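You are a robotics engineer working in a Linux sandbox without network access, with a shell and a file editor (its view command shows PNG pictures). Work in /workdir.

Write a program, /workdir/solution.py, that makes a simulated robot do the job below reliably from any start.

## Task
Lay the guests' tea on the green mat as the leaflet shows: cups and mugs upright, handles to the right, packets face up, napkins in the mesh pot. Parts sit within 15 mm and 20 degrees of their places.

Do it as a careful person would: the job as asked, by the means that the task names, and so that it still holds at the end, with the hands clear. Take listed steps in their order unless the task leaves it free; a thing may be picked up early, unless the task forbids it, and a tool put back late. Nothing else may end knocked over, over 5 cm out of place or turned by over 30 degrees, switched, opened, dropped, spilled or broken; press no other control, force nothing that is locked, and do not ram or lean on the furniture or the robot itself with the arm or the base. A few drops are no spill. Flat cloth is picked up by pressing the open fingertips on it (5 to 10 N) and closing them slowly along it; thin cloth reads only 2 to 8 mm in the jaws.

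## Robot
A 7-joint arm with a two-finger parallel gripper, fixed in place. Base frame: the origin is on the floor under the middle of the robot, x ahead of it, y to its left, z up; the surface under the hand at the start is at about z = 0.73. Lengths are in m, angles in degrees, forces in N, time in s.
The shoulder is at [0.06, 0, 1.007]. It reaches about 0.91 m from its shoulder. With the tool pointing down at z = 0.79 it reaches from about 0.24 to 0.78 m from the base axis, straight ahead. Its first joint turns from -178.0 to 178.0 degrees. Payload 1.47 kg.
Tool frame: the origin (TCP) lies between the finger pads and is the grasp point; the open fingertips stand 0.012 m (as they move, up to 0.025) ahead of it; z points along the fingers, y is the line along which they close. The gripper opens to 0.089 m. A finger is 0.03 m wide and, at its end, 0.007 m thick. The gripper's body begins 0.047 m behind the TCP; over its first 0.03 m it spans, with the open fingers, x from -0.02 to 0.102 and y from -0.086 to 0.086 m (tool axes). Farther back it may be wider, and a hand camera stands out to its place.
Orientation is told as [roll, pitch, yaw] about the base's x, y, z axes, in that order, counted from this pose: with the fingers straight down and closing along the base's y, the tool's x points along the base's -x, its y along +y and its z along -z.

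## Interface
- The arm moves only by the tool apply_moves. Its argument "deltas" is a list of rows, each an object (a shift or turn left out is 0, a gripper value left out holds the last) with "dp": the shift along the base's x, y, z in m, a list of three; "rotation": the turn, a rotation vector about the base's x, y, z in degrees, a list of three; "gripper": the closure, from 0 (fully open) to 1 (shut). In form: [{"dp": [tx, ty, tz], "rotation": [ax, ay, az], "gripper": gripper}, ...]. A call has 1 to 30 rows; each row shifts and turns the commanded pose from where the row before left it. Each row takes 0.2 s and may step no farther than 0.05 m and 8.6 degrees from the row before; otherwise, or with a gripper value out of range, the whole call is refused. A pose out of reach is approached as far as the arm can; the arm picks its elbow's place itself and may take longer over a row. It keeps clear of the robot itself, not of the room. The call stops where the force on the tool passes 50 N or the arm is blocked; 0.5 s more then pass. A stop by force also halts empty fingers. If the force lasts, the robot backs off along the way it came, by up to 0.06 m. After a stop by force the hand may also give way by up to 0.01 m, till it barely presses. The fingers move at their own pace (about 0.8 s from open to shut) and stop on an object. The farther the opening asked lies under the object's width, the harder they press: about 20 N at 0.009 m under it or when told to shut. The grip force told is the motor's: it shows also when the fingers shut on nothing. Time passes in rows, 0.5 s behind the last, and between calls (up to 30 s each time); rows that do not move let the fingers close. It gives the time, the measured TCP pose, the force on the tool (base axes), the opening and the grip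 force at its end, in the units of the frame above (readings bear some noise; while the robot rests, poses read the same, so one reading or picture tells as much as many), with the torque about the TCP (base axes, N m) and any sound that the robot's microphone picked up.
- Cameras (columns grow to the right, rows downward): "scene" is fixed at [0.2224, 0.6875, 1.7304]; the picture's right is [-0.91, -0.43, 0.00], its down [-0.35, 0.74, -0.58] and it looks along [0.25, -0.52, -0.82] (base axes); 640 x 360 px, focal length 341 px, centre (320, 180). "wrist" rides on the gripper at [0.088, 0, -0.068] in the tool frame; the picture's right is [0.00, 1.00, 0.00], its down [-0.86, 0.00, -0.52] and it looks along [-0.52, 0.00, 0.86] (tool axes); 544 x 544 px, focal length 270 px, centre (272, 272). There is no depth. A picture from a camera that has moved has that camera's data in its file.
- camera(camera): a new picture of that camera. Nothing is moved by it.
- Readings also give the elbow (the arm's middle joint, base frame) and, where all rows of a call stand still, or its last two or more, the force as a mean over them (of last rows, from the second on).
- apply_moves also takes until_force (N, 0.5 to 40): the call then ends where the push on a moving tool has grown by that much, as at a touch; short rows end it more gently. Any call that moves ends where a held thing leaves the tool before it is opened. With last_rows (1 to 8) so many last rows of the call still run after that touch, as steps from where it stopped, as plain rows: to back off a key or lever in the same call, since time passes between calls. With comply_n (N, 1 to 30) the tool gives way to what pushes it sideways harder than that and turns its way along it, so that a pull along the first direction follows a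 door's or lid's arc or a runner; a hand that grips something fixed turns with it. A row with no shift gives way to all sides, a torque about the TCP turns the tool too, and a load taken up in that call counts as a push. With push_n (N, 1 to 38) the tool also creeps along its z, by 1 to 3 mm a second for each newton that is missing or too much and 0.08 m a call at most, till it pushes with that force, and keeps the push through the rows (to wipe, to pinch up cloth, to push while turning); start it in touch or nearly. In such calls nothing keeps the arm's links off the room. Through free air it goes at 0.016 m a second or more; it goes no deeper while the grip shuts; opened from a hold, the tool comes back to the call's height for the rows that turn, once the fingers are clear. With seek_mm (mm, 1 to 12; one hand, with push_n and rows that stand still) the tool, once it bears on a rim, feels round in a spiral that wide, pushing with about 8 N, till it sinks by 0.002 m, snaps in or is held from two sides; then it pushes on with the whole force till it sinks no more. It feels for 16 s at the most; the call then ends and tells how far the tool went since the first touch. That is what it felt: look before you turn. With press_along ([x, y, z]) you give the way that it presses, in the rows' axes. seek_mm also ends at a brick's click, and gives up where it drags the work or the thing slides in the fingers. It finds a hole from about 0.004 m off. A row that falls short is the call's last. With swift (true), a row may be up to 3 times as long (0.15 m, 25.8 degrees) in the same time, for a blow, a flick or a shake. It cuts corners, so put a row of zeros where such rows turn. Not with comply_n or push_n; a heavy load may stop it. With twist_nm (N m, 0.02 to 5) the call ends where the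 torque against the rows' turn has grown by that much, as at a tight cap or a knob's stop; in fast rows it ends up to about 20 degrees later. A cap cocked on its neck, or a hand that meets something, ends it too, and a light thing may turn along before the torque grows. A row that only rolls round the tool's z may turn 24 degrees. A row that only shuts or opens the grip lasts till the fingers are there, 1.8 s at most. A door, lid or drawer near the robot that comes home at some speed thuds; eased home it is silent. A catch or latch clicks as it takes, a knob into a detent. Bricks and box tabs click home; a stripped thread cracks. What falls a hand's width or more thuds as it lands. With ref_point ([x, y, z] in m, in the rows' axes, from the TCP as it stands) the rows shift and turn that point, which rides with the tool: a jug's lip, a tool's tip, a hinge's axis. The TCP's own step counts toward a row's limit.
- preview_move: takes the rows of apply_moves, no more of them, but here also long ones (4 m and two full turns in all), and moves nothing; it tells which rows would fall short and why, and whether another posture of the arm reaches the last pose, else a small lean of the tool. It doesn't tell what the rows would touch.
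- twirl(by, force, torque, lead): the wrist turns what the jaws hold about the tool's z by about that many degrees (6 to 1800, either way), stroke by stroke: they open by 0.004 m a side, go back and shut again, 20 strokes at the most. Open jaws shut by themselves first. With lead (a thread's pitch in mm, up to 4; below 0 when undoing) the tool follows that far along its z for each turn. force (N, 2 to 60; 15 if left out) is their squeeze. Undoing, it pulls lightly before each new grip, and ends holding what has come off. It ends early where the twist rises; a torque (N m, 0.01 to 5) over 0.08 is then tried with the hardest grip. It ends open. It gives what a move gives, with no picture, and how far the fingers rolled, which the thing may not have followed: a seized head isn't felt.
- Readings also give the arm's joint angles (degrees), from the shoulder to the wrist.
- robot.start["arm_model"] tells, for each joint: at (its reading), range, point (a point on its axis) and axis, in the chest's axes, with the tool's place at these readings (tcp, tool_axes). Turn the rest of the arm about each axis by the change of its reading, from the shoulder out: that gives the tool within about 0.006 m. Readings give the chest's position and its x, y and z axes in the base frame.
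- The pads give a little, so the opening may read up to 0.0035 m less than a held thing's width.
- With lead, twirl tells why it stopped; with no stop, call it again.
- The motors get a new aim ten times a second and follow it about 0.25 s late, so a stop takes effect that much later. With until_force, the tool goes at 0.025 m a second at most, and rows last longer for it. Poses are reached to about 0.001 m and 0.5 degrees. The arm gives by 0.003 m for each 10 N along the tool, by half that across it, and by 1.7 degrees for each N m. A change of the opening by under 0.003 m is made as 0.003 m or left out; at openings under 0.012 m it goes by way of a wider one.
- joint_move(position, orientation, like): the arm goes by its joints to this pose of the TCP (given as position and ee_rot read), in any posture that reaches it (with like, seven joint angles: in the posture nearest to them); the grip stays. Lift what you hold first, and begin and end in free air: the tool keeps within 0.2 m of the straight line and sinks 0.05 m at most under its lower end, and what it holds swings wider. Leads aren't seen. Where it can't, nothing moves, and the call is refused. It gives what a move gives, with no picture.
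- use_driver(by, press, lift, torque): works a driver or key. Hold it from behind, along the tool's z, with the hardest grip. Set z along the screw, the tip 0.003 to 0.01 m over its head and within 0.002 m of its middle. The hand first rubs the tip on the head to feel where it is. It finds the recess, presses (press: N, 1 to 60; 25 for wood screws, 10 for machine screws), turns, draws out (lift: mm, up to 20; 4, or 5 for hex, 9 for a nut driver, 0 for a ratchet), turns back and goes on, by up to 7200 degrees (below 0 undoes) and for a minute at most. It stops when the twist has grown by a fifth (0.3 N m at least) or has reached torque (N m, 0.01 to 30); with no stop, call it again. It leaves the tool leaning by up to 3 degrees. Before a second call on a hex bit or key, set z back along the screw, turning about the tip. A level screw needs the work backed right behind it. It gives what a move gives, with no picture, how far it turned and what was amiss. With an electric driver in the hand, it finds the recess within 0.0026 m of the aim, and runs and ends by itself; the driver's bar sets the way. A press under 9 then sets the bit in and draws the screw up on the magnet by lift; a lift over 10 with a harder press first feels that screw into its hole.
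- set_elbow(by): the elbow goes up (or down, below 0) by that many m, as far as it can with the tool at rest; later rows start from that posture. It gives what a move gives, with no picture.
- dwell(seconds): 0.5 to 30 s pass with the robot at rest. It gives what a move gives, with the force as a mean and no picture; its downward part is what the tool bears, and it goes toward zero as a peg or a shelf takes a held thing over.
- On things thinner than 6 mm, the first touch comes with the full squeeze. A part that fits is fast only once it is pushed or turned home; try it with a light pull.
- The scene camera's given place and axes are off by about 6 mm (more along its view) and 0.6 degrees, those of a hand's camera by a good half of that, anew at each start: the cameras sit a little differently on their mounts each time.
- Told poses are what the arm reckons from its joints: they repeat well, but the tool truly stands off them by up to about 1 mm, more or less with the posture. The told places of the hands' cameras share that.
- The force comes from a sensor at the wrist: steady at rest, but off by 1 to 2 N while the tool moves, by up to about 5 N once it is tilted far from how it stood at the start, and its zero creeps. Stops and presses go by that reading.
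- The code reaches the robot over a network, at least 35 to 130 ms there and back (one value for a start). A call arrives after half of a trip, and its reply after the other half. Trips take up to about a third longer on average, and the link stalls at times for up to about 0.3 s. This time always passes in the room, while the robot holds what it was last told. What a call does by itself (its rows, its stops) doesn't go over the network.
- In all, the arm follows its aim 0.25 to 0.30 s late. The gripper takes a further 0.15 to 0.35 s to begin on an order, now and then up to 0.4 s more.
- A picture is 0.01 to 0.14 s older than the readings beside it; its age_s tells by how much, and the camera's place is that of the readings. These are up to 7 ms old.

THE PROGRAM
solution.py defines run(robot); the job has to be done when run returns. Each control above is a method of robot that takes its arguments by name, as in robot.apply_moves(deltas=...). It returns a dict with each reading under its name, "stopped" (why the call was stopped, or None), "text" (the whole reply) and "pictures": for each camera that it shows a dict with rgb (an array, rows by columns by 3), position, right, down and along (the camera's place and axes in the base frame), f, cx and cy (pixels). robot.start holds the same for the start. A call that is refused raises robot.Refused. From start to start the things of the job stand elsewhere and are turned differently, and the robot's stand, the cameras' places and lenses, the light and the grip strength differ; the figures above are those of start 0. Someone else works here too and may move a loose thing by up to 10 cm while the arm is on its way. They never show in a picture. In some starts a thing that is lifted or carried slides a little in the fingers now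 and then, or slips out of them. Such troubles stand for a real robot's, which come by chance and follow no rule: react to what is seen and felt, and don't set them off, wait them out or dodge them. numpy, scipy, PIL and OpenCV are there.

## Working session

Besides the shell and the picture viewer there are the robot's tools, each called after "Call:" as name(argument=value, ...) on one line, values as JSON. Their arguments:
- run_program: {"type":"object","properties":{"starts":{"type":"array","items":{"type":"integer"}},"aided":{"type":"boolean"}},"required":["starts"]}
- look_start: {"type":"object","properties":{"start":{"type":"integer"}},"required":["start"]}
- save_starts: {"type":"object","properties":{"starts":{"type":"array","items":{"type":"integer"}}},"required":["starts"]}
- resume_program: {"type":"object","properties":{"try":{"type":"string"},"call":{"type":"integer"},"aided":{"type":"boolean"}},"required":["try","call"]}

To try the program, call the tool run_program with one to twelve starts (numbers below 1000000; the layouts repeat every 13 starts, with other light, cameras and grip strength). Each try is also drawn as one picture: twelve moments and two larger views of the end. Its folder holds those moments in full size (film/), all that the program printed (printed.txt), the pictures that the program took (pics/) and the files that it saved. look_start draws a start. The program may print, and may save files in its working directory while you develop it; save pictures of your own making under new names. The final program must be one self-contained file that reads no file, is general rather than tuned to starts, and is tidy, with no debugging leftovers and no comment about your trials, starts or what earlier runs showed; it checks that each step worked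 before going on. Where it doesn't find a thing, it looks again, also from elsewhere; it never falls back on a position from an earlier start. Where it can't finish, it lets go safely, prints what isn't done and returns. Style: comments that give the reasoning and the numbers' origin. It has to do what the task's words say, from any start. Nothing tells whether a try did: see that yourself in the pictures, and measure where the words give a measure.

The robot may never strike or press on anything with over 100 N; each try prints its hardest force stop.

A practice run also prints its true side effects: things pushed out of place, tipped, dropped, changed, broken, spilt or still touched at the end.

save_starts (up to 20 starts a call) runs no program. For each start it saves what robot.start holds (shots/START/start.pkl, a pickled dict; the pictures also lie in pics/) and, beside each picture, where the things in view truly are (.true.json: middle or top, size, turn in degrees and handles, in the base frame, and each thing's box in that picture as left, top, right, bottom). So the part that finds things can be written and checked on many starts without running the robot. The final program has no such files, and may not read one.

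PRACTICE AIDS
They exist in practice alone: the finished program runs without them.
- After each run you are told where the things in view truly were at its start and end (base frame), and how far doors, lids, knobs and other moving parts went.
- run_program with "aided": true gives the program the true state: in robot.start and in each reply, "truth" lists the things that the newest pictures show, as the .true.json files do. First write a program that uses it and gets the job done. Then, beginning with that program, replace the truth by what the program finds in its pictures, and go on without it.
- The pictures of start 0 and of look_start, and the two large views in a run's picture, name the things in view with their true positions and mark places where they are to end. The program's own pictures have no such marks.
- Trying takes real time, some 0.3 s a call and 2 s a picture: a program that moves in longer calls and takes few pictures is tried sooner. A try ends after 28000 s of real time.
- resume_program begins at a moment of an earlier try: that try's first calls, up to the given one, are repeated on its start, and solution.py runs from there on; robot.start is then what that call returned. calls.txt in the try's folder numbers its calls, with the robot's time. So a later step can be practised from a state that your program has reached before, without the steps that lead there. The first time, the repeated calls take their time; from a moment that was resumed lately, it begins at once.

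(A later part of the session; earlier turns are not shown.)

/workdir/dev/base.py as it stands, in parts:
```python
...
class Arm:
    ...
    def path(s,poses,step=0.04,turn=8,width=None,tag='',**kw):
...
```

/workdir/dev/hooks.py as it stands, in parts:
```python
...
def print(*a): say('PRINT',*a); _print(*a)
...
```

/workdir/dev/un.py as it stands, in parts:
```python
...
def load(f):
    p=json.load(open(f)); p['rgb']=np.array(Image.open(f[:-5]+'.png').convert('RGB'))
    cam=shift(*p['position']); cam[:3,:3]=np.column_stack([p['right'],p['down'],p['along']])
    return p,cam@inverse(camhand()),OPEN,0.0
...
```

```bash
cd /workdir && grep -n -A14 "DROP spoon 6 91" runs/050_start176/log.txt | cut -c1-220; echo; awk '/DROP spoon 6 91/{f=1} f{print; n++} n>60{exit}' runs/050_start176/log.txt | cut -c1-200 | tail -45; cat dev/sc.py | head -30; cat dev/v.py | head -30
```

```text
983:DROP spoon 6 91 (0.006 0.215 0.040 -73)
984-  #761 apply n1 g t1410 p[0.4211, 0.2935, 0.8] F[0.1, 0.1, 0.3] w0.0195/0 q[13, 16, 22, 129, 12, 37, -82]  
985-  #762 apply n1 g t1411 p[0.4211, 0.2935, 0.7999] F[0.1, 0.3, 0.5] w0.0000/22 q[13, 16, 22, 129, 12, 37, -82]  
986-PRINT mishap fetch spoon | forced drop 90
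987-  #763 apply n1 g t1413 p[0.4211, 0.2935, 0.7999] F[0.2, 0.2, 0.3] w0.0149/0 q[13, 16, 22, 129, 12, 37, -82]  
988-  #764 apply n3 u t1416 p[0.4208, 0.2934, 0.8603] F[0.1, 0.2, 0.0] w0.0149/0 q[12, 8, 22, 127, 14, 46, -82]  
989-  #765 apply n1 g t1418 p[0.4208, 0.2934, 0.8602] F[0.2, 0.1, 0.0] w0.0887/0 q[12, 8, 22, 127, 14, 46, -82]  
990-  #766 apply n9 t1420 p[0.4502, 0.1859, 0.8939] F[0.1, 0.2, 0.2] w0.0887/0 q[3, -2, 15, 133, 22, 51, -102]  
991-  #767 set_e n0 t1421 p[0.4503, 0.1862, 0.8939] F[0.1, 0.2, 0.2] w0.0887/0 q[3, -2, 15, 132, 22, 51, -102]  
992-  #768 pic 79 look spoon
993-  finds [(0.93, 0, '(0.003 0.219 -0.004 -66)')]
994-NOT THERE mug
995-  finds [(1.0, 0, '(0.086 0.165 0.000 -89)')]
996-FACE False 0.15
997-LOOK spoon 0 (0.003 0.219 -0.004 -66) ERR [ 0.4 -1.4] dyaw -1 tilt 4 foot 0.730

  #769 apply n1 g t1425 p[0.4503, 0.1862, 0.8939] F[0.0, 0.0, 0.2] w0.0211/0 q[3, -2, 15, 132, 22, 51, -102]  
  #770 apply n8 t1427 p[0.4154, 0.2849, 0.8378] F[0.1, 0.0, 0.3] w0.0211/0 q[12, 8, 22, 132, 19, 39, -95]  
  #771 set_e n0 t1428 p[0.4154, 0.2846, 0.8379] F[0.2, 0.1, 0.4] w0.0211/0 q[12, 8, 22, 132, 19, 39, -95]  
  #772 apply n4 u t1431 p[0.4147, 0.285, 0.7756] F[0.2, 0.3, 0.5] w0.0211/0 q[12, 17, 22, 134, 18, 29, -97]  
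  #773 apply n12 u t1433 p[0.4151, 0.2853, 0.767] F[0.2, 0.1, 1.3] w0.0211/0 q[13, 19, 22, 134, 18, 28, -97] stopped in row 7: the force on the tool changed by as much as was asked; the commanded pose
  #774 apply n1 t1434 p[0.4151, 0.2853, 0.767] F[0.1, -0.2, 0.8] w0.0211/0 q[13, 19, 22, 134, 18, 28, -97]  
  #775 set_e n0 t1435 p[0.4151, 0.2853, 0.767] F[0.1, 0.2, 1.0] w0.0211/0 q[13, 19, 22, 134, 18, 28, -97]  
  #776 apply n1 g t1436 p[0.4151, 0.2853, 0.767] F[0.3, 0.1, 0.4] w0.0000/20 q[13, 19, 22, 134, 18, 28, -97]  
  #777 apply n1 g t1437 p[0.4151, 0.2853, 0.7671] F[0.4, 0.2, 0.5] w0.0220/0 q[13, 19, 22, 134, 18, 28, -97]  
  #778 apply n4 t1439 p[0.4145, 0.2855, 0.8474] F[0.2, 0.4, 0.1] w0.0220/0 q[11, 7, 23, 132, 19, 41, -95]  
  #779 set_e n0 t1440 p[0.4146, 0.2856, 0.8471] F[0.1, 0.2, 0.2] w0.0220/0 q[11, 7, 23, 132, 19, 41, -95]  
PRINT mishap fetch spoon | the jaws did not close on it
  #780 apply n1 g t1442 p[0.4146, 0.2856, 0.8471] F[0.1, 0.2, 0.4] w0.0887/0 q[11, 7, 23, 132, 19, 41, -95]  
  #781 apply n8 t1444 p[0.4337, 0.1877, 0.8942] F[0.2, 0.2, 0.4] w0.0887/0 q[4, -7, 16, 139, 24, 46, -90]  
  #782 set_e n0 t1445 p[0.4339, 0.188, 0.8941] F[0.5, 0.1, 0.4] w0.0887/0 q[4, -7, 16, 139, 24, 46, -90]  
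  #783 pic 80 look spoon
  finds [(0.92, 0, '(0.003 0.221 -0.004 -65)')]
FACE False 0.18
LOOK spoon 0 (0.003 0.221 -0.004 -65) ERR [0.3 0.2] dyaw -0 tilt 4 foot 0.730
FETCH spoon [-0.035 -0.     0.028] yaw 180 lean 15
  #784 apply n1 g t1448 p[0.4338, 0.188, 0.8941] F[0.3, 0.4, 0.2] w0.0217/0 q[4, -7, 16, 139, 24, 46, -90]  
  #785 apply n9 t1451 p[0.4145, 0.2868, 0.8374] F[0.2, 0.3, -0.1] w0.0217/0 q[12, 8, 22, 132, 19, 39, -96]  
  #786 set_e n0 t1452 p[0.4146, 0.2865, 0.8375] F[0.2, 0.2, 0.0] w0.0217/0 q[12, 8, 22, 132, 19, 39, -96]  
  #787 apply n4 u t1455 p[0.4146, 0.2865, 0.776] F[0.2, 0.2, 0.1] w0.0217/0 q[13, 17, 22, 134, 18, 29, -97]  
  #788 apply n12 u t1457 p[0.4142, 0.2866, 0.7673] F[0.2, 0.0, 1.1] w0.0217/0 q[13, 19, 22, 134, 18, 27, -97] stopped in row 7: the force on the tool changed by as much as was asked; the commanded pos
  #789 apply n1 t1457 p[0.4142, 0.2866, 0.7674] F[0.3, 0.0, 0.5] w0.0217/0 q[13, 19, 22, 134, 18, 27, -97]  
  #790 set_e n0 t1458 p[0.4142, 0.2866, 0.7674] F[0.0, 0.2, 0.6] w0.0217/0 q[13, 19, 22, 134, 18, 27, -97]  
  #791 apply n1 g t1460 p[0.4142, 0.2866, 0.7674] F[0.0, 0.3, 0.2] w0.0000/23 q[13, 19, 22, 134, 18, 27, -97]  
  #792 apply n1 g t1461 p[0.4142, 0.2866, 0.7674] F[0.1, 0.1, 0.2] w0.0220/0 q[13, 19, 22, 134, 18, 27, -97]  
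  #793 apply n4 t1462 p[0.4143, 0.2867, 0.8478] F[0.3, 0.2, 0.1] w0.0220/0 q[11, 7, 23, 132, 19, 41, -95]  
  #794 set_e n0 t1463 p[0.4145, 0.2866, 0.8475] F[0.4, 0.2, 0.0] w0.0220/0 q[11, 7, 23, 132, 19, 41, -95]  
PRINT mishap fetch spoon | the jaws did not close on it
  #795 apply n1 g t1464 p[0.4145, 0.2866, 0.8475] F[0.2, 0.2, 0.1] w0.0887/0 q[11, 7, 23, 132, 19, 41, -95]  
  #796 apply n8 t1467 p[0.4352, 0.1892, 0.8939] F[0.1, 0.4, 0.1] w0.0887/0 q[5, -6, 16, 138, 24, 46, -91]  
  #797 set_e n0 t1468 p[0.4353, 0.1895, 0.8938] F[0.0, 0.4, 0.0] w0.0887/0 q[5, -6, 16, 138, 24, 46, -91]  
  #798 pic 81 look spoon
  finds [(0.94, 0, '(0.003 0.220 -0.004 -66)')]
NOT THERE mug
  finds []
NOT THERE cup
  finds [(0.87, 0, '(-0.073 0.141 0.005 -28)')]
FACE False 0.17
LOOK spoon 0 (0.003 0.220 -0.004 -66) ERR [ 0.7 -0.7] dyaw -1 tilt 4 foot 0.730
FETCH spoon [-0.035 -0.     0.028] yaw 180 lean 15
  #799 apply n1 g t1472 p[0.4353, 0.1894, 0.8939] F[0.0, 0.3, 0.0] w0.0211/0 q[5, -6, 16, 138, 24, 46, -91]  
import sys,warnings; sys.path.insert(0,'/workdir/dev'); warnings.simplefilter('ignore')
from v import *
for a in sys.argv[1:]:
    p,sh,t=get(a); V={'cup':CUP,'mug':MUG}[t['name'].split()[1]]; out=[]
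    sa=[o for o in p['truth'] if o['name']=='banded saucer' and norm((np.array(o['centre'])-t['centre'])[:2])<.07]
    for rise in (0,.005,.01):
        c=np.array(t['centre'],float); c[2]=p['cal'][0][2,3]-.004+rise; pts=grid(shift(*c),.06,.06,.003).reshape(-1,3)
        f=sorted([(sc,i,norm((po[:3,3]-c)[:2])) for i,s in enumerate(V+V[0].propped) for sc,po in search(s,sh,pts)])[::-1]
        out.append(' '.join('%.2f#%d@%.0f'%(x[0],x[1],1e3*x[2]) for x in f[:2]))
    ss=['%.2f'%polish(SAUCER[0],sh,shift(*o['centre'][:2],o['foot_top_z'][0]))[0] for o in sa]
    print(a,t['name'][7:],'tilt %.0f up %.3f'%(t['tilt'],t['foot_top_z'][0]-p['cal'][0][2,3]+.004),'|'.join(out),'saucer',ss)
"""v.py cols run:idx ...: crops round the looked-for vessel that is the most tilted"""
import sys,glob,pickle; sys.path.insert(0,'/workdir')
from core import *
from PIL import Image
def get(a):
    r,k=a.split(':'); d=sorted(glob.glob('/workdir/runs/*'+r))[-1]; p=pickle.load(open('%s/p%03d.pkl'%(d,int(k)),'rb'))
    p['rgb']=cv2.imdecode(p['rgb'],1); R=p['reading']
    pose=shift(*R['position']); pose[:3,:3]=Rotation.from_euler('xyz',R['ee_rot'],degrees=True).as_matrix(); pose=pose@TOLD_ZERO
    sh=Shot(p,pose,R['grip_width'],R['joint angles'][6],p['cal'][1],p['cal'][2])
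    T=[t for t in p['truth'] if t['name'] in('banded cup','banded mug') and t['name'].split()[1] in p['tag']+' cup'*('final' in p['tag']) and t['centre'][2]>0]
    t=max(T,key=lambda t:min(t['tilt'],180-t['tilt']))
    return p,sh,t
if __name__=='__main__':
    cols=int(sys.argv[1]); ims=[]
    for a in sys.argv[2:]:
        p,sh,t=get(a); c=np.array(t['centre'],float)
        px=sh.pixels(c); r=.10/norm(c-sh.pose[:3,3])*270; M=np.array([[140/r,0,140-px[0]*140/r],[0,140/r,140-px[1]*140/r]])
        o=cv2.warpAffine(p['rgb'],M,(280,280),flags=cv2.INTER_CUBIC); cv2.putText(o,'%s t%.0f z%.3f'%(a,t['tilt'],t['foot_top_z'][0]),(3,14),0,.45,(255,255,0),1); ims.append(o)
    ims+=[0*ims[0]]*(-len(ims)%cols)
    Image.fromarray(np.vstack([np.hstack(ims[i:i+cols]) for i in range(0,len(ims),cols)])).save('/workdir/view/s.png')
```

```bash
cd /workdir && cat src/7_planning.py
```

```text
# ---------------------------------------------------------------------------- planning

HOVER = 0.08                        # from here the hand camera sees a thing between the fingertips
SIGHT = 16                          # at this tilt the clear middle of its picture looks straight down


def viewing(point, yaw, slope, distance):
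    """The hand pose that shows a point from a distance, along a line that leans by slope."""
    eye = point - distance * hand_at((0, 0, 0), yaw, slope)[:3, 2]
    return hand_at(eye, yaw, slope + SIGHT) @ shift(*-CAMERA_PLACE)


class Planner:
    """Chooses views, grips and routes that the arm can reach without touching anything."""

    def __init__(self, arm, room):
        self.arm, self.room, self.kinematics = arm, room, arm.kinematics

    def strain(self, hands, width, but=None, grips=None):
        """A cost for each hand pose, infinite where it is out of reach or something is in the way.

        With grips, the way in is checked too.
        """
        joints, hit = self.kinematics.solve(hands)
        if grips:
            hovering, near = self.kinematics.refine(grips.backed(hands, HOVER), joints, 8)
            hit &= near & (hovering[:, 3] > 27) & (hovering[:, 5] > 16)
        costs = np.full(len(hands), np.inf)
        if not hit.any():
            return costs
        hands, joints = hands[hit], joints[hit]
        fingers = carried(hands, np.vstack([finger_balls(width), knuckle_balls(width)]))
        bulk = np.hstack([carried(hands, BODY_BALLS), self.kinematics.wrist_balls(joints)])
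        floor, clutter = self.room.headroom(bulk)
        tight, wide = np.full(len(hands), np.inf), floor
        backs = [grips.backed(hands, distance) for distance in (0.025, 0.05, HOVER)] if grips else []
        # The hand comes straight down at the end of its way, and the leaflet leans over the table beside it.
        backs += [shift(z=rise) @ (backs or [hands])[-1] for rise in (0.025, 0.05, 0.075, 0.1)]
        for back in [hands] + backs:
            back = np.pad((back - hands)[:, None, :3, 3], ((0, 0), (0, 0), (0, 1)))
            tight = np.minimum(tight, self.room.gap(fingers + back, but))
            wide = np.minimum(wide, self.room.gap(bulk + back, but))
        # The map of clutter is rough, so it only counts against a pose and does not rule it out.
        cost = (1.5 * ramp(tight, 0.008, 0) + 1.5 * ramp(wide, 0.03, 0.004) + 2 * ramp(clutter, 0.006, -0.006)
                + 2 * ramp(self.room.headroom(fingers)[1], 0.001, -0.008)
                + 0.5 * ramp(np.abs(joints[:, 6]), 90, 170) + 0.5 * ramp(np.abs(joints[:, 4]), 45, 115)
                + ramp(joints[:, 3], 45, 27) + ramp(joints[:, 3], 160, 175) + ramp(joints[:, 5], 28, 20))
        costs[hit] = np.where((tight > 0) & (wide > 0.004), cost, np.inf)
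        return costs

    def views(self, point, distance, but=None, avoid=()):
        """Hand poses that show the point from about that far, best first; avoid lists used camera places."""
        options = np.array(list(itertools.product(range(-180, 180, 20), (0, -12, 12, 25, 40), (0, 0.06, 0.13))))
        hands = np.array([viewing(point, yaw_of(self.arm.aim) + spin, slope, distance + extra)
                          for spin, slope, extra in options])
        costs = np.abs(options) @ (1 / 200, 1 / 25, 1 / 0.08) + self.strain(hands, OPEN)
        eyes = apply(hands, [CAMERA_PLACE])[:, 0]
        for used in avoid:
            costs += 3 * ramp(norm(eyes - used), 0.12, 0.04)
        # The sight line is checked from the point's side, for a ring round it.
        for spot in point + circle(0.04, 0, 6):
            costs += 0.6 * self.room.hidden(spot, eyes, self.room.solids(but))
        return [hands[index] for index in cheapest(costs, 8)]

    def picks(self, part, grips):
        """The cost of each grip on the part as it lies; those like one that failed cost more."""
        costs = grips.costs + self.strain(part.pose @ grips.hands, grips.opening, part, grips)
        for turns in grips.turns:
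            swept = apply(part.pose @ turns, part.shape.balls[:, :3])
            room = np.minimum(self.room.lookup(self.room.uncluttered, swept).min(axis=1),
                              self.room.gap(carried(part.pose @ turns, part.shape.balls), part))
            costs += 3 * ramp(room, 0.003, -0.006)
        for failed in part.tried:
            costs += [1.5 * ramp(unlikeness(hand, failed), 0.03, 0) for hand in grips.hands]
        return costs

    def transfer(self, part, grips, targets, extra=0.0):
        """The best grip (a tool pose in the part's frame) and target (that frame at the end), or None."""
        picks = self.picks(part, grips)
        best = cheapest(picks, max(8, 600 // len(targets)))
        if not best:
            return None
        places = (targets[:, None] @ grips.hands[best]).reshape(-1, 4, 4)
        costs = self.strain(places, grips.release, part, grips).reshape(len(targets), -1)
        spin = np.abs(wrap(yaw_of(places).reshape(costs.shape) - yaw_of(part.pose @ grips.hands[best])))
        costs += picks[best] + np.reshape(extra, (-1, 1)) + spin / 400
        for _ in range(8):
            index = costs.argmin()
            if np.isinf(costs.flat[index]):
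                break
            hand, target = grips.hands[best[index % len(best)]], targets[index // len(best)]
            pick = part.pose @ hand
            start = pick, self.kinematics.solve(pick[None])[0][0]
            if self.route(target @ hand, (part, grips, hand), start) is not None:
                return hand, target
            costs[:, index % len(best)] += 0.5
            costs[index // len(best)] += 0.5
            costs.flat[index] = np.inf
        return None

    def pull(self, part):
        """A hand pose (in its frame) that presses on the part and the way to draw it to a better spot, or None."""
        room, presses = self.room, part.shape.presses
        hands = part.pose @ presses.hands
        costs = self.picks(part, presses)
        spot = part.pose[:3, 3]
        # It may not be drawn over anything. From far out it has to come nearer. The mat holds a
        # thing faster than the fingertip does, so the way has to be on the bare table.
        space = self.space(room.solids(part))
        plans = []
        for yaw, length in itertools.product(range(0, 360, 15), (0.04, 0.07, 0.1, 0.14)):
            steps = np.linspace(0, length, 6)[:, None] * turn(Z, yaw)[:3, 0]
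            margins = room.lookup(space, apply(part.pose, part.shape.balls[:, :3]) + steps[:, None]).min(axis=1)
            free = margins[-1] > 0.01 and margins[1:].min() > min(0.002, margins[0] - 0.001)
            out = norm((spot + steps - self.kinematics.shoulder)[:, :2])
            if free and room.off_mat(spot + steps).min() > 0 and out[-1] < max(0.58, out[0] - length / 5):
                cost = 2 * ramp(margins[-1], 0.05, 0.01) + max(0.36 - out[-1], 0, out[-1] - 0.58) / 0.04 + 3 * length
                plans.append((cost, steps[1:]))
        best = cheapest(costs, 40)
        options = []
        for cost, steps in sorted(plans, key=lambda plan: plan[0])[:44] if best else []:
            along = np.array([shift(*step) @ hands[index] for index in best for step in steps])
            totals = cost + costs[best] + self.strain(along, 0, part, presses).reshape(len(best), -1).max(axis=1)
            options += [(totals[index], presses.hands[best[index]], steps[-1]) for index in cheapest(totals, 1)]
        return min(options, key=lambda option: option[0])[1:] if options else None

    def space(self, solids):
        """For each cell of the table, how far it is to the solids, to clutter or to the edge."""
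        return np.min([self.room.free] + [solid.distance(self.room.cells + 0.012 * Z) for solid in solids], axis=0)

    def free_poses(self, part, outline, yaws, for_long, shun=(), count=600):
        """Level poses for a part with room round its outline and far from shun, and their costs.

        For a long stay it keeps off the places that are filled before its turn comes.
        """
        room = self.room
        solids = room.solids(part)
        if for_long:
            solids += [solid.moved(other.place) for other in room.parts[:room.parts.index(part) + 1]
                       for solid in other.shapes[0].solids]
        space = self.space(solids)
        points = room.cells[::8, ::8][space[::8, ::8] > 0.025]
        points[:, 2] = room.surface(points)
        yaws = bearing(room.mat[:, 0]) + np.array(yaws)
        poses = upright_poses(np.repeat(points, len(yaws), axis=0), np.tile(yaws, len(points)))
        outlines = apply(poses, outline)
        margins, off_mat = room.lookup(space, outlines).min(axis=1), room.off_mat(outlines)
        level = (off_mat.min(axis=1) > 0) | (off_mat.max(axis=1) < 0.005)
        # The arm is at its most nimble 0.36 to 0.58 m from its axis.
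        out = norm((poses[:, :3, 3] - self.kinematics.shoulder)[:, :2])
        costs = (norm(poses[:, :3, 3] - part.pose[:3, 3]) / 0.6 + 2 * ramp(margins, 0.045, 0.01)
                 + 0.5 * ramp(out, 0.36, 0.24) + 6 * ramp(out, 0.58, 0.9)
                 + sum(4 * ramp(norm((poses - pose)[:, :2, 3]), 0.35, 0.05) for pose in shun))
        best = cheapest(np.where(level & (margins > 0.01) & (out < 0.7), costs, np.inf), count)
        return poses[best], costs[best]

    def prospects(self, part, poses):
        """For each of the poses, the cost of taking the part from there with a grip that suits its place."""
        if not part.last_move() or not len(poses):
            return 0.0
        grips, targets = part.last_move()
        places = (targets[:2, None] @ grips.hands).reshape(-1, 4, 4)
        fits = grips.costs + self.strain(places, grips.release, part, grips).reshape(-1, len(grips.hands)).min(axis=0)
        costs = [fits[index] - fits.min() + self.strain(poses @ grips.hands[index], grips.opening, part, grips)
                 for index in cheapest(fits, 5)]
        return np.min(costs + [np.full(len(poses), 4.0)], axis=0)

    def stations(self, part):
        """Free poses where the part can be tipped, with their costs."""
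        grips, _, result = part.shape.tipping
        outline = circle(0.06 if result in SPOON else 0.048, 0, 12)
        leaning = grips.hands[0], part.shape.tipped() @ grips.hands[0]
        # Mostly the nearest poses will do, and they are checked sooner.
        for count in (600, 5000):
            poses, costs = self.free_poses(part, outline, range(0, 360, 30), False, count=count)
            # If a cup got away, it could roll 6 cm before its handle stopped it.
            costs += 2 * ramp(self.room.lookup(self.room.inland, poses[:, :3, 3]), 0.12, 0.07)
            for hand in (*leaning, *blend(*leaning)[3::4]):
                costs = costs + self.strain(poses @ hand, grips.opening, part, grips) / 2
                best = cheapest(costs, len(costs))
                poses, costs = poses[best], costs[best]
            if len(poses) >= 10:
                break
        return poses[:30], costs[:30]

    def route(self, goal, held=None, start=None):
        """Poses that lead to the goal, or with a load to right above it. None if there is no way.

        held is (part, grips, hand pose in its frame); start is (pose, joints), or else the arm's own.
        """
        ahead = start is not None
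        start = start or (self.arm.aim, self.kinematics.unwound(self.arm.joints))
        end = goal, self.kinematics.solve(goal[None])[0][0]
        plans = [([start, end], False, 2.0)]
        if held:
            # A load should stay level, and be tipped only over the free spot where it is to land.
            plans.insert(0, ([start, end], True, 1.3))
            level = turn(Z, yaw_of(goal) - yaw_of(start[0])) @ start[0]
            level[:3, 3] = goal[:3, 3]
            joints, hit = self.kinematics.solve(level[None])
            if hit[0] and angle_between(level, goal) > 45:
                plans.insert(0, ([start, (level, joints[0]), end], True, 1.0))
        best, least = None, np.inf
        for stops, level, weight in plans:
            legs = [self.arc(*stops[k:k + 2], level) for k in range(len(stops) - 1)]
            line, guess = (np.concatenate([[first], *column]) for first, column in zip(start, zip(*legs)))
            cost, path = Course(self, held, line, guess, ahead).best()
            if weight * cost < least:
                best, least = path, weight * cost
                if ahead:
                    break
        return best

    def arc(self, start, end, level):
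        """The poses and joints on the way that turns the joints evenly.

        With level, the lean and the distance from the shoulder change evenly instead.
        """
        change = end[1] - start[1]
        # The hand turns the way round that keeps the last joint within its range.
        spin = change[0] - change[6]
        spin += wrap(yaw_of(end[0]) - yaw_of(start[0]) - spin)
        poses = blend(start[0], end[0], spin, int(np.abs(change).sum() / 12) + 1)
        parts = np.arange(1, len(poses) + 1)[:, None] / len(poses)
        joints = start[1] + parts * change
        if level:
            centre = self.kinematics.shoulder[:2]
            radii = np.linspace(norm(start[0][:2, 3] - centre), norm(end[0][:2, 3] - centre), len(poses) + 1)
            poses[:, :2, 3] = centre + radii[1:, None] * unit(poses[:, :2, 3] - centre)
        else:
            heights = poses[:-1, 2, 3].copy()
            poses[:-1] = self.kinematics.forward(joints)[0][:-1]
            poses[:-1, 2, 3] = heights
        return poses, joints


class Course:
    """The best way along a line of hand poses, which may be left sideways and upward.

    A load is kept low and over the table, so that it comes to no harm if it slips.
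    """

    SPARE = 0.02
    SIDEWAYS = np.linspace(-0.21, 0.21, 29)
    RISES = 0, 0.008, 0.018, 0.03, 0.045, 0.06, 0.08, 0.105, 0.135, 0.17, 0.21, 0.26, 0.32

    def __init__(self, planner, held, line, joints, ahead):
        self.room, self.kinematics, self.line, self.joints = planner.room, planner.kinematics, line, joints
        # A plan made ahead keeps a reserve, so that it still passes when the time comes.
        self.reserve = int(ahead)
        self.part, width = (held[0], held[1].width) if held else (None, planner.arm.width)
        self.fingers = np.vstack([finger_balls(width), knuckle_balls(width)])
        if held:
            self.load = carried(inverse(held[2])[None], self.part.shape.balls)[0]
            # It must not drag even if it slides down till the pads just hold its top.
            hold = apply(line[0], self.load[:, :3])[:, 2].max() - apply(line[0], self.fingers[:, :3])[:, 2].min()
            self.sag = np.clip(hold + 0.006 - self.SPARE, held[1].droop, 0.025)

    def groups(self, poses):
        """The balls of the fingers, of the gripper's body and, last, of the load."""
        groups = [carried(poses, self.fingers), carried(poses, BODY_BALLS)]
        return groups + [carried(shift(z=-self.sag) @ poses, self.load)] if self.part else groups

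    def risks(self, poses):
        """The cost of a metre's way at each pose, with the load's height counted apart."""
        groups = self.groups(poses)
        spare = np.min([(self.room.gap(balls, self.part, self.SPARE), *self.room.headroom(balls)) for balls in groups],
                       axis=(0, 1))
        risks = np.where(spare > 0.003 + 0.003 * self.reserve, 25 * ramp(spare, self.SPARE - 0.001, 0.003) ** 2, np.inf)
        if not self.part:
            return risks, 1.0
        drop = groups[-1][..., 2].min(axis=1) + self.sag - self.room.table
        inland = self.room.lookup(self.room.inland, groups[-1][..., :3].mean(axis=1))
        return risks, 1 + (drop / 0.04) ** 2 + 15 * ramp(inland, 0.10, 0.03)

    def followed(self, poses, guess, margin):
        """The joints for the poses, which of them the arm can take with a margin (degrees), and the wrist's room."""
        joints, hit = self.kinematics.refine(poses, guess, 8)
        # The elbow and the wrist stay bent, as far as they are at the start.
        least = np.minimum(np.add((25, 13), margin + 2 * self.reserve), self.joints[0, [3, 5]] - 2)
        hit &= (joints[:, [3, 5]] > least).all(axis=1)
        return joints, hit, self.room.gap(self.kinematics.wrist_balls(joints), self.part, 0.03)

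    def lattice(self):
        """For each pose of the line and each step sideways: the pose at its best height, the joints and the cost."""
        chord = (self.line[-1] - self.line[0])[:3, 3] * (1, 1, 0)
        outward = (self.line[0, :3, 3] - self.kinematics.shoulder) * (1, 1, 0)
        side = unit(np.cross(chord, Z) if norm(chord) > 0.03 else outward)
        lows = self.line.copy()
        floor = self.room.mat[2, 3] + self.SPARE
        lift = floor - np.hstack([balls[..., 2] - balls[..., 3] for balls in self.groups(lows)]).min(axis=1)
        lows[:, 2, 3] += lift if self.part else np.maximum(lift, 0)
        lows = (np.array([shift(*step * side) for step in self.SIDEWAYS]) @ lows[:, None]).reshape(-1, 4, 4)
        poses, joints = lows.copy(), np.repeat(self.joints, len(self.SIDEWAYS), axis=0)
        costs, open_ones = np.full(len(lows), np.inf), np.arange(len(lows))
        for rise in self.RISES:
            raised = shift(z=rise) @ lows[open_ones]
            risks, plain = self.risks(raised)
            plain = plain + rise / 0.1 + np.zeros(len(raised))
            totals, tracks = risks + plain, joints[open_ones]
            better = totals < costs[open_ones]
            if better.any():
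                tracks[better], hit, room = self.followed(raised[better], tracks[better], 1)
                # The wrist needs more room than the hand, since the arm picks its elbow's place itself.
                totals[better] += np.where(hit & (room > 0.002), 25 * ramp(room, 0.03, 0.004) ** 2
                                           + 4 * ramp(tracks[better, 5], 26, 14), np.inf)
                better = totals < costs[open_ones]
                chosen = open_ones[better]
                poses[chosen], joints[chosen], costs[chosen] = raised[better], tracks[better], totals[better]
            open_ones = open_ones[costs[open_ones] > plain + 0.5]
            if not len(open_ones):
                break
        return poses, joints, costs

    def best(self):
        """The cost and the poses of the best way that passes a closer check, or (inf, None)."""
        poses, joints, costs = self.lattice()
        index = np.arange(len(poses)).reshape(len(self.line), -1)
        links = [(index[:-1], index[1:]), (index[:, :-1], index[:, 1:]),
                 (index[:-1, :-1], index[1:, 1:]), (index[:-1, 1:], index[1:, :-1])]
        here, there = (np.concatenate([link[end].ravel() for link in links]) for end in (0, 1))
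        # A step that only turns the hand takes as long as one of 15 mm.
        lengths = np.maximum(norm((poses[here] - poses[there])[:, :3, 3]), 0.015)
        lengths[np.abs(joints[here] - joints[there]).max(axis=1) > 24 - 4 * self.reserve] = np.inf
        first, last = index[[0, -1], len(self.SIDEWAYS) // 2]
        for _ in range(4):
            graph = sparse.csr_matrix((lengths * (costs[here] + costs[there]), (here, there)), (len(poses),) * 2)
            totals, onward = sparse.csgraph.dijkstra(graph, False, last, return_predecessors=True)
            if np.isinf(totals[first]):
                break
            nodes = [first]
            while nodes[-1] != last:
                nodes.append(onward[nodes[-1]])
            path, faults = self.walk(poses[nodes], joints[nodes])
            if not faults.any():
                return totals[first], path
            costs[np.array(nodes)[faults]] += 50
        return np.inf, None

    def walk(self, poses, joints):
        """The rows from the line's start through the poses to its end, and the poses near which they do not pass."""
        # It rises before it comes to what is in the way, and sinks only behind it.
        poses[:, 2, 3] = ndimage.maximum_filter1d(poses[:, 2, 3], 3) if self.part else np.maximum(
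            poses[:, 2, 3], ndimage.maximum_filter1d(poses[:, 2, 3] - 0.015, 3))
        stops, guesses = [self.line[0], *poses, self.line[-1]], [self.joints[0], *joints, self.joints[-1]]
        legs = [blend(*stops[k:k + 2], step=0.03) for k in range(len(stops) - 1)]
        guess = np.vstack([np.linspace(*guesses[k:k + 2], len(leg) + 1)[1:] for k, leg in enumerate(legs)])
        path, leg_of = np.vstack(legs), np.repeat(np.arange(len(legs)), [len(leg) for leg in legs])
        _, passes, room = self.followed(path, guess, 0)
        passes &= room > min(0.012, room[0] - 0.004, room[-1] - 0.004)
        # Straight up from the start and down to the end there is no less room than at these.
        across = (leg_of > 0) & (leg_of < len(legs) - 1)
        passes[across] &= np.isfinite(self.risks(path[across])[0])
        faults = np.isin(np.arange(len(poses)), np.r_[leg_of[~passes], leg_of[~passes] - 1])
        return path[leg_of < len(legs) - 1] if self.part else path, faults
```

```bash
cd /workdir && cat > /tmp/sp.py <<'E'
import sys,glob,pickle; sys.path.insert(0,'/workdir')
from core import *
from PIL import Image
ims=[]
for a in sys.argv[2:]:
    r,k=a.split(':'); d=sorted(glob.glob('/workdir/runs/*'+r))[-1]; p=pickle.load(open('%s/p%03d.pkl'%(d,int(k)),'rb'))
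    rgb=cv2.imdecode(p['rgb'],1); ims.append(rgb)
    for t in p['truth']:
        if sys.argv[1] in t['name']: print(a,p['tag'],{k:v for k,v in t.items() if k not in('box',)})
Image.fromarray(np.hstack(ims)).save('/workdir/view/s.png')
E
python3 /tmp/sp.py spoon 050_start176:79 050_start176:80
```

```text
050_start176:79 look spoon {'name': 'brass spoon', 'centre': [0.429, 0.255, 0.737], 'size': [0.108, 0.021, 0.006], 'yaw': -65.0, 'tilt': 4, 'foot_top_z': [0.73, 0.743]}
050_start176:79 look spoon {'name': 'brass spoon', 'centre': [0.597, 0.518, 0.733], 'size': [0.108, 0.021, 0.006], 'yaw': -39.0, 'tilt': 0, 'foot_top_z': [0.73, 0.736]}
050_start176:79 look spoon {'name': 'spoon rest', 'centre': [0.572, 0.363, 0.735], 'size': [0.092, 0.074, 0.011], 'yaw': -83.0, 'tilt': 0, 'foot_top_z': [0.73, 0.741]}
050_start176:80 look spoon {'name': 'brass spoon', 'centre': [0.429, 0.255, 0.737], 'size': [0.108, 0.021, 0.006], 'yaw': -65.0, 'tilt': 4, 'foot_top_z': [0.73, 0.743]}
050_start176:80 look spoon {'name': 'brass spoon', 'centre': [0.597, 0.518, 0.733], 'size': [0.108, 0.021, 0.006], 'yaw': -39.0, 'tilt': 0, 'foot_top_z': [0.73, 0.736]}
050_start176:80 look spoon {'name': 'spoon rest', 'centre': [0.572, 0.363, 0.735], 'size': [0.092, 0.074, 0.011], 'yaw': -83.0, 'tilt': 0, 'foot_top_z': [0.73, 0.741]}
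```

View /workdir/view/s.png

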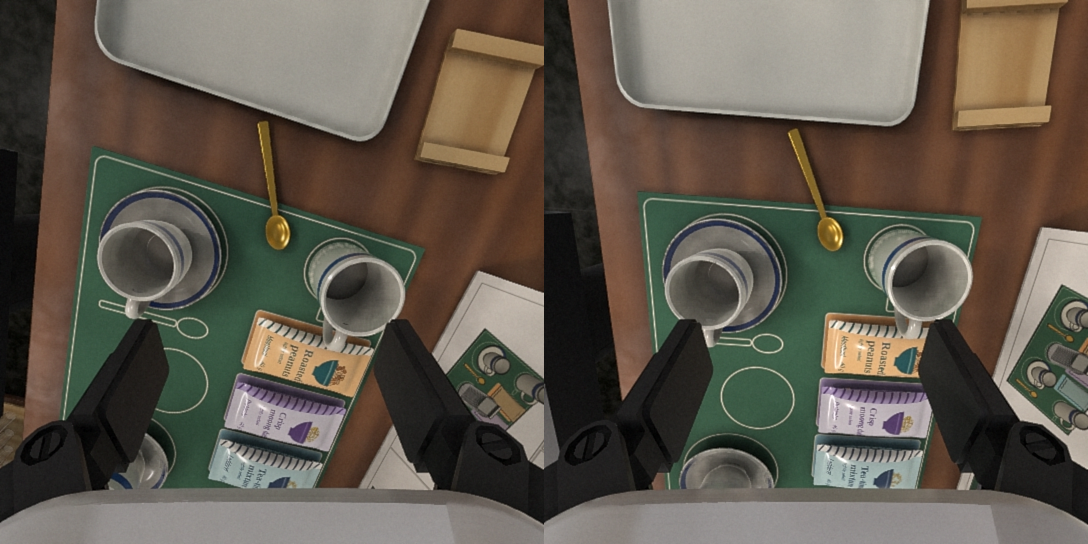

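```bash
cd /workdir && for s in 172 173 181 183; do echo == $s; grep -v "  #" runs/050_start$s/log.txt | grep -v "finds\|NOT THERE\|FACE\|CPU" | cut -c1-150 | tail -22; done
```

```text
== 172
PRINT mishap fetch napkins | it is no longer where it was
PRINT mishap final | it is not to be seen
PRINT mishap final | it is nowhere to be seen
PRINT mishap look napkins | it is not to be seen
LOOK napkins 1 (-0.039 -0.040 0.000 -168) ERR [-3.8  1.4] dyaw 47 tilt 90 foot 0.734
DRAW napkins False
PRINT mishap look napkins | no grip on it can be reached
LOOK napkins 1 (-0.040 -0.039 0.000 -169) ERR [-4.2  2.1] dyaw 46 tilt 90 foot 0.734
DRAW napkins False
PRINT mishap look napkins | no grip on it can be reached
LOOK napkins 0 (-0.017 -0.025 0.005 -87) ERR [18.2 16.6] dyaw -52 tilt 90 foot 0.734
FETCH napkins [0.    0.    0.114] yaw 0 lean 0
PRINT mishap fetch napkins | it is no longer where it was
PRINT mishap final | it is not to be seen
PRINT mishap look napkins | it is not to be seen
LOOK napkins 1 (-0.040 -0.040 0.000 -168) ERR [-4.5  1.8] dyaw 47 tilt 90 foot 0.734
DRAW napkins False
PRINT mishap look napkins | no grip on it can be reached
LOOK napkins 1 (-0.040 -0.040 0.000 14) ERR [-4.2  1.6] dyaw 50 tilt 90 foot 0.734
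FETCH napkins [ 0.034 -0.006  0.029] yaw -35 lean 30
PRINT mishap fetch napkins | it is no longer where it was
PRINT Not done: the napkins: it is no longer where it was
== 173
PRINT mishap look pot | no grip on it can be reached
LOOK pot 1 (-0.080 -0.026 0.000 -159) ERR [ 0.  -2.3] dyaw 91 tilt 90 foot 0.731
DRAW pot False
PRINT mishap look pot | no grip on it can be reached
LOOK pot 1 (-0.080 -0.026 0.000 -159) ERR [ 0.2 -2.2] dyaw 91 tilt 90 foot 0.731
DRAW pot False
PRINT mishap look pot | no grip on it can be reached
LOOK spoon 0 (-0.077 -0.180 0.000 3) ERR [ 0.1 -1.4] dyaw 0 tilt 0 foot 0.734
LOOK pot 1 (-0.080 -0.026 0.000 -158) ERR [ 0.2 -2.1] dyaw 92 tilt 90 foot 0.731
DRAW pot False
PRINT mishap look pot | no grip on it can be reached
LOOK pot 1 (-0.079 -0.025 0.000 -159) ERR [ 0.7 -1.4] dyaw 91 tilt 90 foot 0.731
DRAW pot False
PRINT mishap look pot | no grip on it can be reached
LOOK pot 1 (-0.079 -0.025 0.000 -159) ERR [ 0.3 -1.8] dyaw 91 tilt 90 foot 0.731
DRAW pot False
PRINT mishap look pot | no grip on it can be reached
LOOK pot 1 (-0.079 -0.026 0.000 -158) ERR [ 0.4 -2.1] dyaw 92 tilt 90 foot 0.731
DRAW pot False
PRINT mishap look pot | no grip on it can be reached
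PRINT Not done: the pot: no grip on it can be reached
PRINT Not done: the napkins: the pot for it is not in place
== 181
DELIVER (0.079 -0.293 -0.004 -135)
LOOK spoon 0 (0.079 -0.293 -0.004 -136) ERR [-1.1 -1.3] dyaw -2 tilt 0 foot 0.730
FETCH spoon [-0.011  0.     0.028] yaw -0 lean 15
DELIVER (-0.076 0.068 0.000 -0)
LOOK spoon 0 (-0.076 0.067 0.000 0) ERR [ 1.  -0.9] dyaw 1 tilt 0 foot 0.734
LOOK pot 0 (0.135 0.282 -0.004 0) ERR [-0.6 -1.3] dyaw 0 tilt 0 foot 0.730
FETCH pot [0.    0.    0.073] yaw 75 lean 0
DELIVER (-0.045 0.000 0.000 -0)
LOOK pot 0 (-0.044 0.000 0.000 0) ERR [-0.1 -0.7] dyaw 0 tilt 0 foot 0.734
LOOK napkins 1 (0.198 -0.338 -0.004 -81) ERR [-0.2 -0.5] dyaw -0 tilt 90 foot 0.730
FETCH napkins [ 0.053 -0.     0.028] yaw 180 lean 35
DELIVER (-0.053 0.000 0.063 180)
LOOK napkins 0 (-0.045 -0.001 0.005 178) ERR [0.1 0.8] dyaw -2 tilt 180 foot 0.738
PRINT mishap final | it is nowhere to be seen
PRINT mishap final | it is nowhere to be seen
PRINT mishap final | it is nowhere to be seen
PRINT mishap final | it is nowhere to be seen
PRINT mishap final | it is nowhere to be seen
PRINT mishap final | it is nowhere to be seen
PRINT mishap final | it is nowhere to be seen
PRINT mishap final | it is nowhere to be seen
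PRINT Not done: the cup: it is nowhere to be seen
== 183
FETCH purple packet [0.038 0.    0.024] yaw 0 lean 0
DELIVER (0.082 0.000 0.000 0)
LOOK purple packet 0 (0.081 0.000 0.000 0) ERR [-1.3  0.7] dyaw -1 tilt 0 foot 0.734
LOOK cup 0 (-0.081 -0.114 0.005 -99) ERR [-0.8 -0.1] dyaw 2 tilt 0 foot 0.738
FETCH cup [0.003 0.    0.044] yaw -0 lean 15
DELIVER (-0.076 -0.106 0.005 -90)
LOOK cup 0 (-0.077 -0.105 0.005 -90) ERR [-0.1 -0. ] dyaw 2 tilt 0 foot 0.738
PRINT mishap final | it is not to be seen
PRINT mishap final | it is nowhere to be seen
PRINT mishap final | it is nowhere to be seen
PRINT mishap final | it is nowhere to be seen
PRINT mishap final | it is nowhere to be seen
PRINT mishap final | it is nowhere to be seen
PRINT mishap final | it is nowhere to be seen
PRINT mishap final | it is nowhere to be seen
PRINT mishap final | it is nowhere to be seen
PRINT mishap final | it is nowhere to be seen
PRINT mishap final | it is nowhere to be seen
PRINT mishap final | it is nowhere to be seen
PRINT mishap final | it is nowhere to be seen
PRINT Not done: the pot: it is nowhere to be seen
PRINT Not done: the napkins: the pot for it is not in place
```

```bash
cd /workdir && cat /tmp/ends.py; python3 /tmp/ends.py 050
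```

```text
import sys,glob,os
from PIL import Image
runs=sorted(glob.glob('runs/%s_*'%sys.argv[1]))
ims=[]
for r in runs:
    f=sorted(glob.glob(r+'/pics/*wrist*.png'))
    ims.append(Image.open(f[-1]).convert('RGB').crop((40,60,504,420)))
w,h=ims[0].size
o=Image.new('RGB',(4*w,3*h))
for i,m in enumerate(ims): o.paste(m,((i%4)*w,(i//4)*h))
o.save('view/ends.png')
```

View /workdir/view/ends.png

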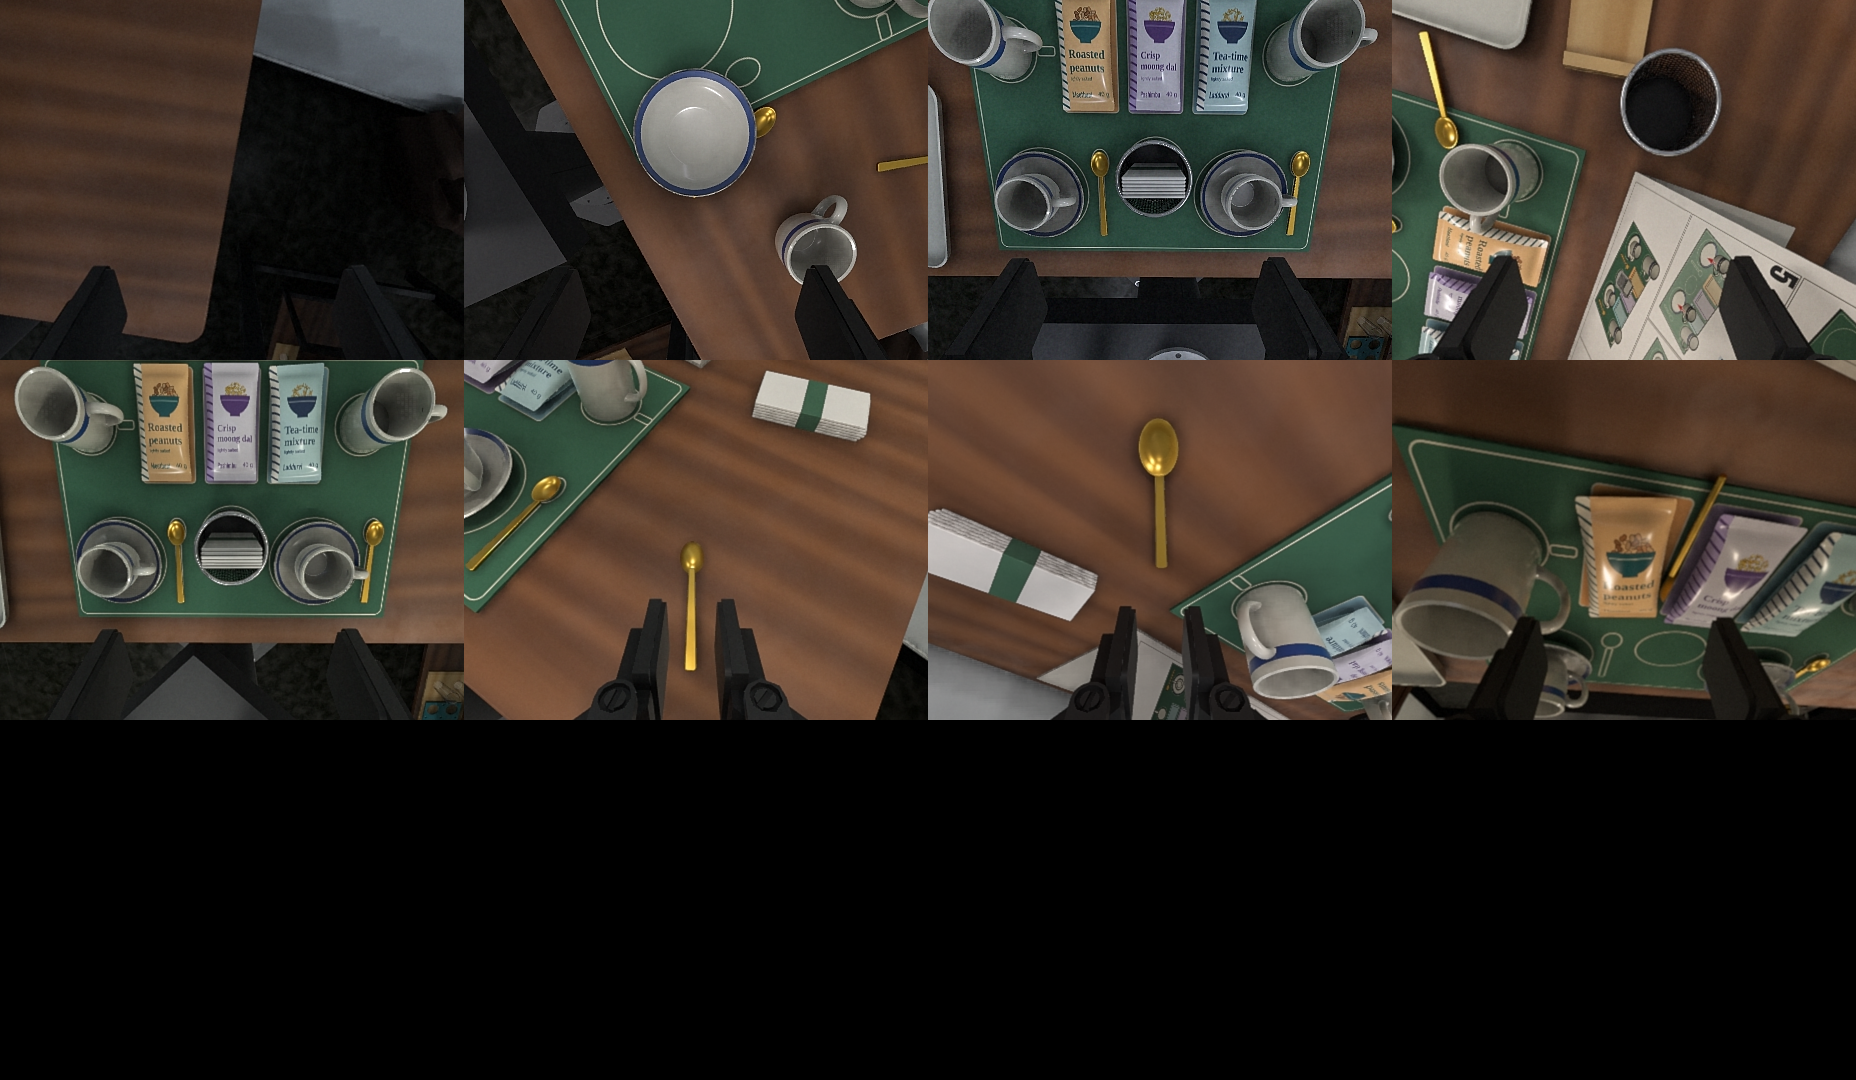

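```bash
cd /workdir && grep -v "  #" runs/050_start183/log.txt | grep -n "pot" | cut -c1-150 | head -30; echo; grep -v "  #" runs/050_start173/log.txt | grep  "pot" | cut -c1-150 | head -24; echo;  grep -v "  #" runs/050_start172/log.txt | grep  "napk" | cut -c1-150 | head -14
```

```text
13:FOUND pot ('(0.155 0.273 -0.004 -0)', 0)
61:NOT THERE pot
218:NOT THERE pot
258:LOOK pot 0 (0.152 0.273 -0.004 -0) ERR [-2.2 -0.4] dyaw 0 tilt 0 foot 0.730
259:FETCH pot [0.    0.    0.073] yaw 0 lean 0
262:LOOK pot 0 (-0.014 -0.294 -0.004 -0) ERR [-0.  -0.7] dyaw 0 tilt 0 foot 0.730
283:NOT THERE pot
290:NOT THERE pot
296:NOT THERE pot
307:NOT THERE pot
320:NOT THERE pot
351:NOT THERE pot
359:NOT THERE pot
511:PRINT Not done: the pot: it is nowhere to be seen
512:PRINT Not done: the napkins: the pot for it is not in place

FOUND pot ('(0.340 0.286 -0.004 -0)', 0)
LOOK pot 0 (0.340 0.287 -0.004 -0) ERR [-0.7 -0.6] dyaw 0 tilt 0 foot 0.730
FETCH pot [0.    0.    0.073] yaw -15 lean 45
DROP pot 24 29 (0.063 0.024 0.057 -47)
PRINT mishap fetch pot | forced drop 13
LOOK pot 0 (0.006 -0.003 0.000 -0) ERR [-11.5  -2.4] dyaw 0 tilt 18 foot 0.734
FETCH pot [0.    0.    0.073] yaw 90 lean 0
NOT THERE pot
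PRINT mishap fetch pot | it is no longer where it was
LOOK pot 0 (0.007 -0.003 0.000 -0) ERR [-10.7  -2.1] dyaw 0 tilt 18 foot 0.734
FETCH pot [0.    0.    0.073] yaw -60 lean 0
NOT THERE pot
PRINT mishap fetch pot | it is no longer where it was
LOOK pot 0 (0.006 -0.003 0.000 -0) ERR [-11.7  -2.4] dyaw 0 tilt 18 foot 0.734
FETCH pot [0.    0.    0.073] yaw 0 lean 0
LOOK pot 0 (-0.019 -0.001 0.000 -0) ERR [-1.1 -1.3] dyaw 0 tilt 0 foot 0.734
FETCH pot [0.    0.    0.073] yaw 90 lean 0
DROP pot 5 7 (-0.035 -0.001 0.036 0)
PRINT mishap fetch pot | forced drop 67
LOOK pot 0 (-0.036 -0.001 0.000 -0) ERR [-0.4 -1.2] dyaw 0 tilt 0 foot 0.734
FETCH pot [0.    0.    0.073] yaw -60 lean 0
LOOK pot 0 (-0.047 -0.001 0.000 -0) ERR [-0.8 -1.1] dyaw 0 tilt 0 foot 0.734
NOT THERE pot
LOOK pot 0 (-0.044 0.007 0.000 -0) ERR [-0.3 -0.8] dyaw 0 tilt 0 foot 0.734

FOUND napkins ('(0.233 -0.323 -0.004 64)', 1)
NOT THERE napkins
LOOK napkins 1 (0.233 -0.322 -0.004 64) ERR [-1.3 -0.5] dyaw -0 tilt 90 foot 0.730
FETCH napkins [ 0.049 -0.     0.028] yaw 180 lean 25
DROP napkins 26 32 (0.005 -0.061 0.106 -169)
PRINT mishap fetch napkins | forced drop 30
PRINT mishap look napkins | it is not to be seen
LOOK napkins 1 (-0.029 -0.064 0.000 -145) ERR [ 8.  -7.6] dyaw 5 tilt 77 foot 0.734
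DRAW napkins False
DRAW napkins False
NOT THERE napkins
LOOK napkins 1 (-0.039 -0.063 0.000 -5) ERR [0.4 1.5] dyaw -1 tilt 79 foot 0.734
DRAW napkins False
DRAW napkins False
```

```bash
cd /workdir && python3 - <<'E'
import glob,pickle
last=None
for f in sorted(glob.glob('runs/050_start183/p[0-9]*.pkl')):
    p=pickle.load(open(f,'rb'))
    t=[(t['centre'],t['tilt']) for t in p['truth'] if 'pot' in t['name']]
    if t and t!=last: print(f[-8:],p['tag'],t); last=t
E
grep -v "  #" runs/050_start183/log.txt | sed -n 255,325p | grep -v "finds\|FACE" | cut -c1-130
```

```text
p000.pkl survey [([0.579, 0.309, 0.774], 0)]
p096.pkl look pot [([0.414, -0.258, 0.774], 0)]
p104.pkl look spoon [([0.244, -0.354, 0.774], 0)]
p105.pkl fetch spoon [([0.244, -0.377, 0.781], 14)]
p106.pkl look spoon [([-0.069, -0.374, 0.044], 0)]
NOT THERE mug
LOOK pot 0 (0.152 0.273 -0.004 -0) ERR [-2.2 -0.4] dyaw 0 tilt 0 foot 0.730
FETCH pot [0.    0.    0.073] yaw 0 lean 0
DELIVER (-0.017 -0.293 -0.004 0)
LOOK pot 0 (-0.014 -0.294 -0.004 -0) ERR [-0.  -0.7] dyaw 0 tilt 0 foot 0.730
NOT THERE mug
LOOK spoon 0 (0.113 0.038 0.000 176) ERR [2.8 1.7] dyaw -1 tilt 62 foot 0.728
DRAW spoon False
LOOK orange packet 0 (0.084 0.076 0.000 10) ERR [-0.9 -0.1] dyaw 1 tilt 0 foot 0.734
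FETCH orange packet [0.043 0.    0.027] yaw -0 lean 15
DELIVER (0.055 -0.413 -0.004 0)
LOOK orange packet 0 (0.055 -0.414 -0.004 1) ERR [-0.7 -1. ] dyaw 1 tilt 0 foot 0.730
NOT THERE mug
LOOK spoon 0 (0.108 0.042 0.000 177) ERR [-2.1 -0.1] dyaw 1 tilt 0 foot 0.734
FETCH spoon [-0.034 -0.     0.025] yaw -135 lean 0
DELIVER (-0.113 -0.413 -0.004 45)
NOT THERE pot
LOOK spoon 0 (-0.139 -0.402 -0.004 92) ERR [-0.8  0.4] dyaw 1 tilt 0 foot 0.730
FETCH spoon [-0.008  0.     0.025] yaw 0 lean 0
PRINT mishap fetch spoon | the fingers met something
NOT THERE pot
LOOK spoon 0 (-0.137 -0.402 -0.004 89) ERR [1.  0.4] dyaw -1 tilt 0 foot 0.730
FETCH spoon [-0.008 -0.     0.025] yaw 180 lean 0
DELIVER (-0.113 -0.413 -0.004 -45)
NOT THERE pot
LOOK spoon 0 (-0.116 -0.413 -0.004 -46) ERR [-0.6 -0.2] dyaw -1 tilt 0 foot 0.730
FETCH spoon [-0.045  0.     0.028] yaw -0 lean 15
DELIVER (-0.075 0.068 0.000 0)
DROP spoon 9 27 (-0.126 -0.282 0.050 -30)
PRINT mishap fetch spoon | forced drop 72
NOT THERE cup
NOT THERE pot
LOOK spoon 0 (-0.145 -0.272 -0.004 -33) ERR [-1.7 -0.3] dyaw -0 tilt 0 foot 0.730
FETCH spoon [-0.045  0.     0.028] yaw -0 lean 15
DELIVER (-0.075 0.068 0.000 0)
NOT THERE purple packet
NOT THERE mug
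LOOK spoon 0 (-0.074 0.068 0.000 2) ERR [ 0.6 -0.6] dyaw 1 tilt 0 foot 0.734
NOT THERE pot
LOOK orange packet 0 (0.055 -0.414 -0.004 0) ERR [-0.7 -0.5] dyaw 1 tilt 0 foot 0.730
FETCH orange packet [0.038 0.    0.024] yaw 0 lean 0
DELIVER (0.082 0.075 0.000 0)
```

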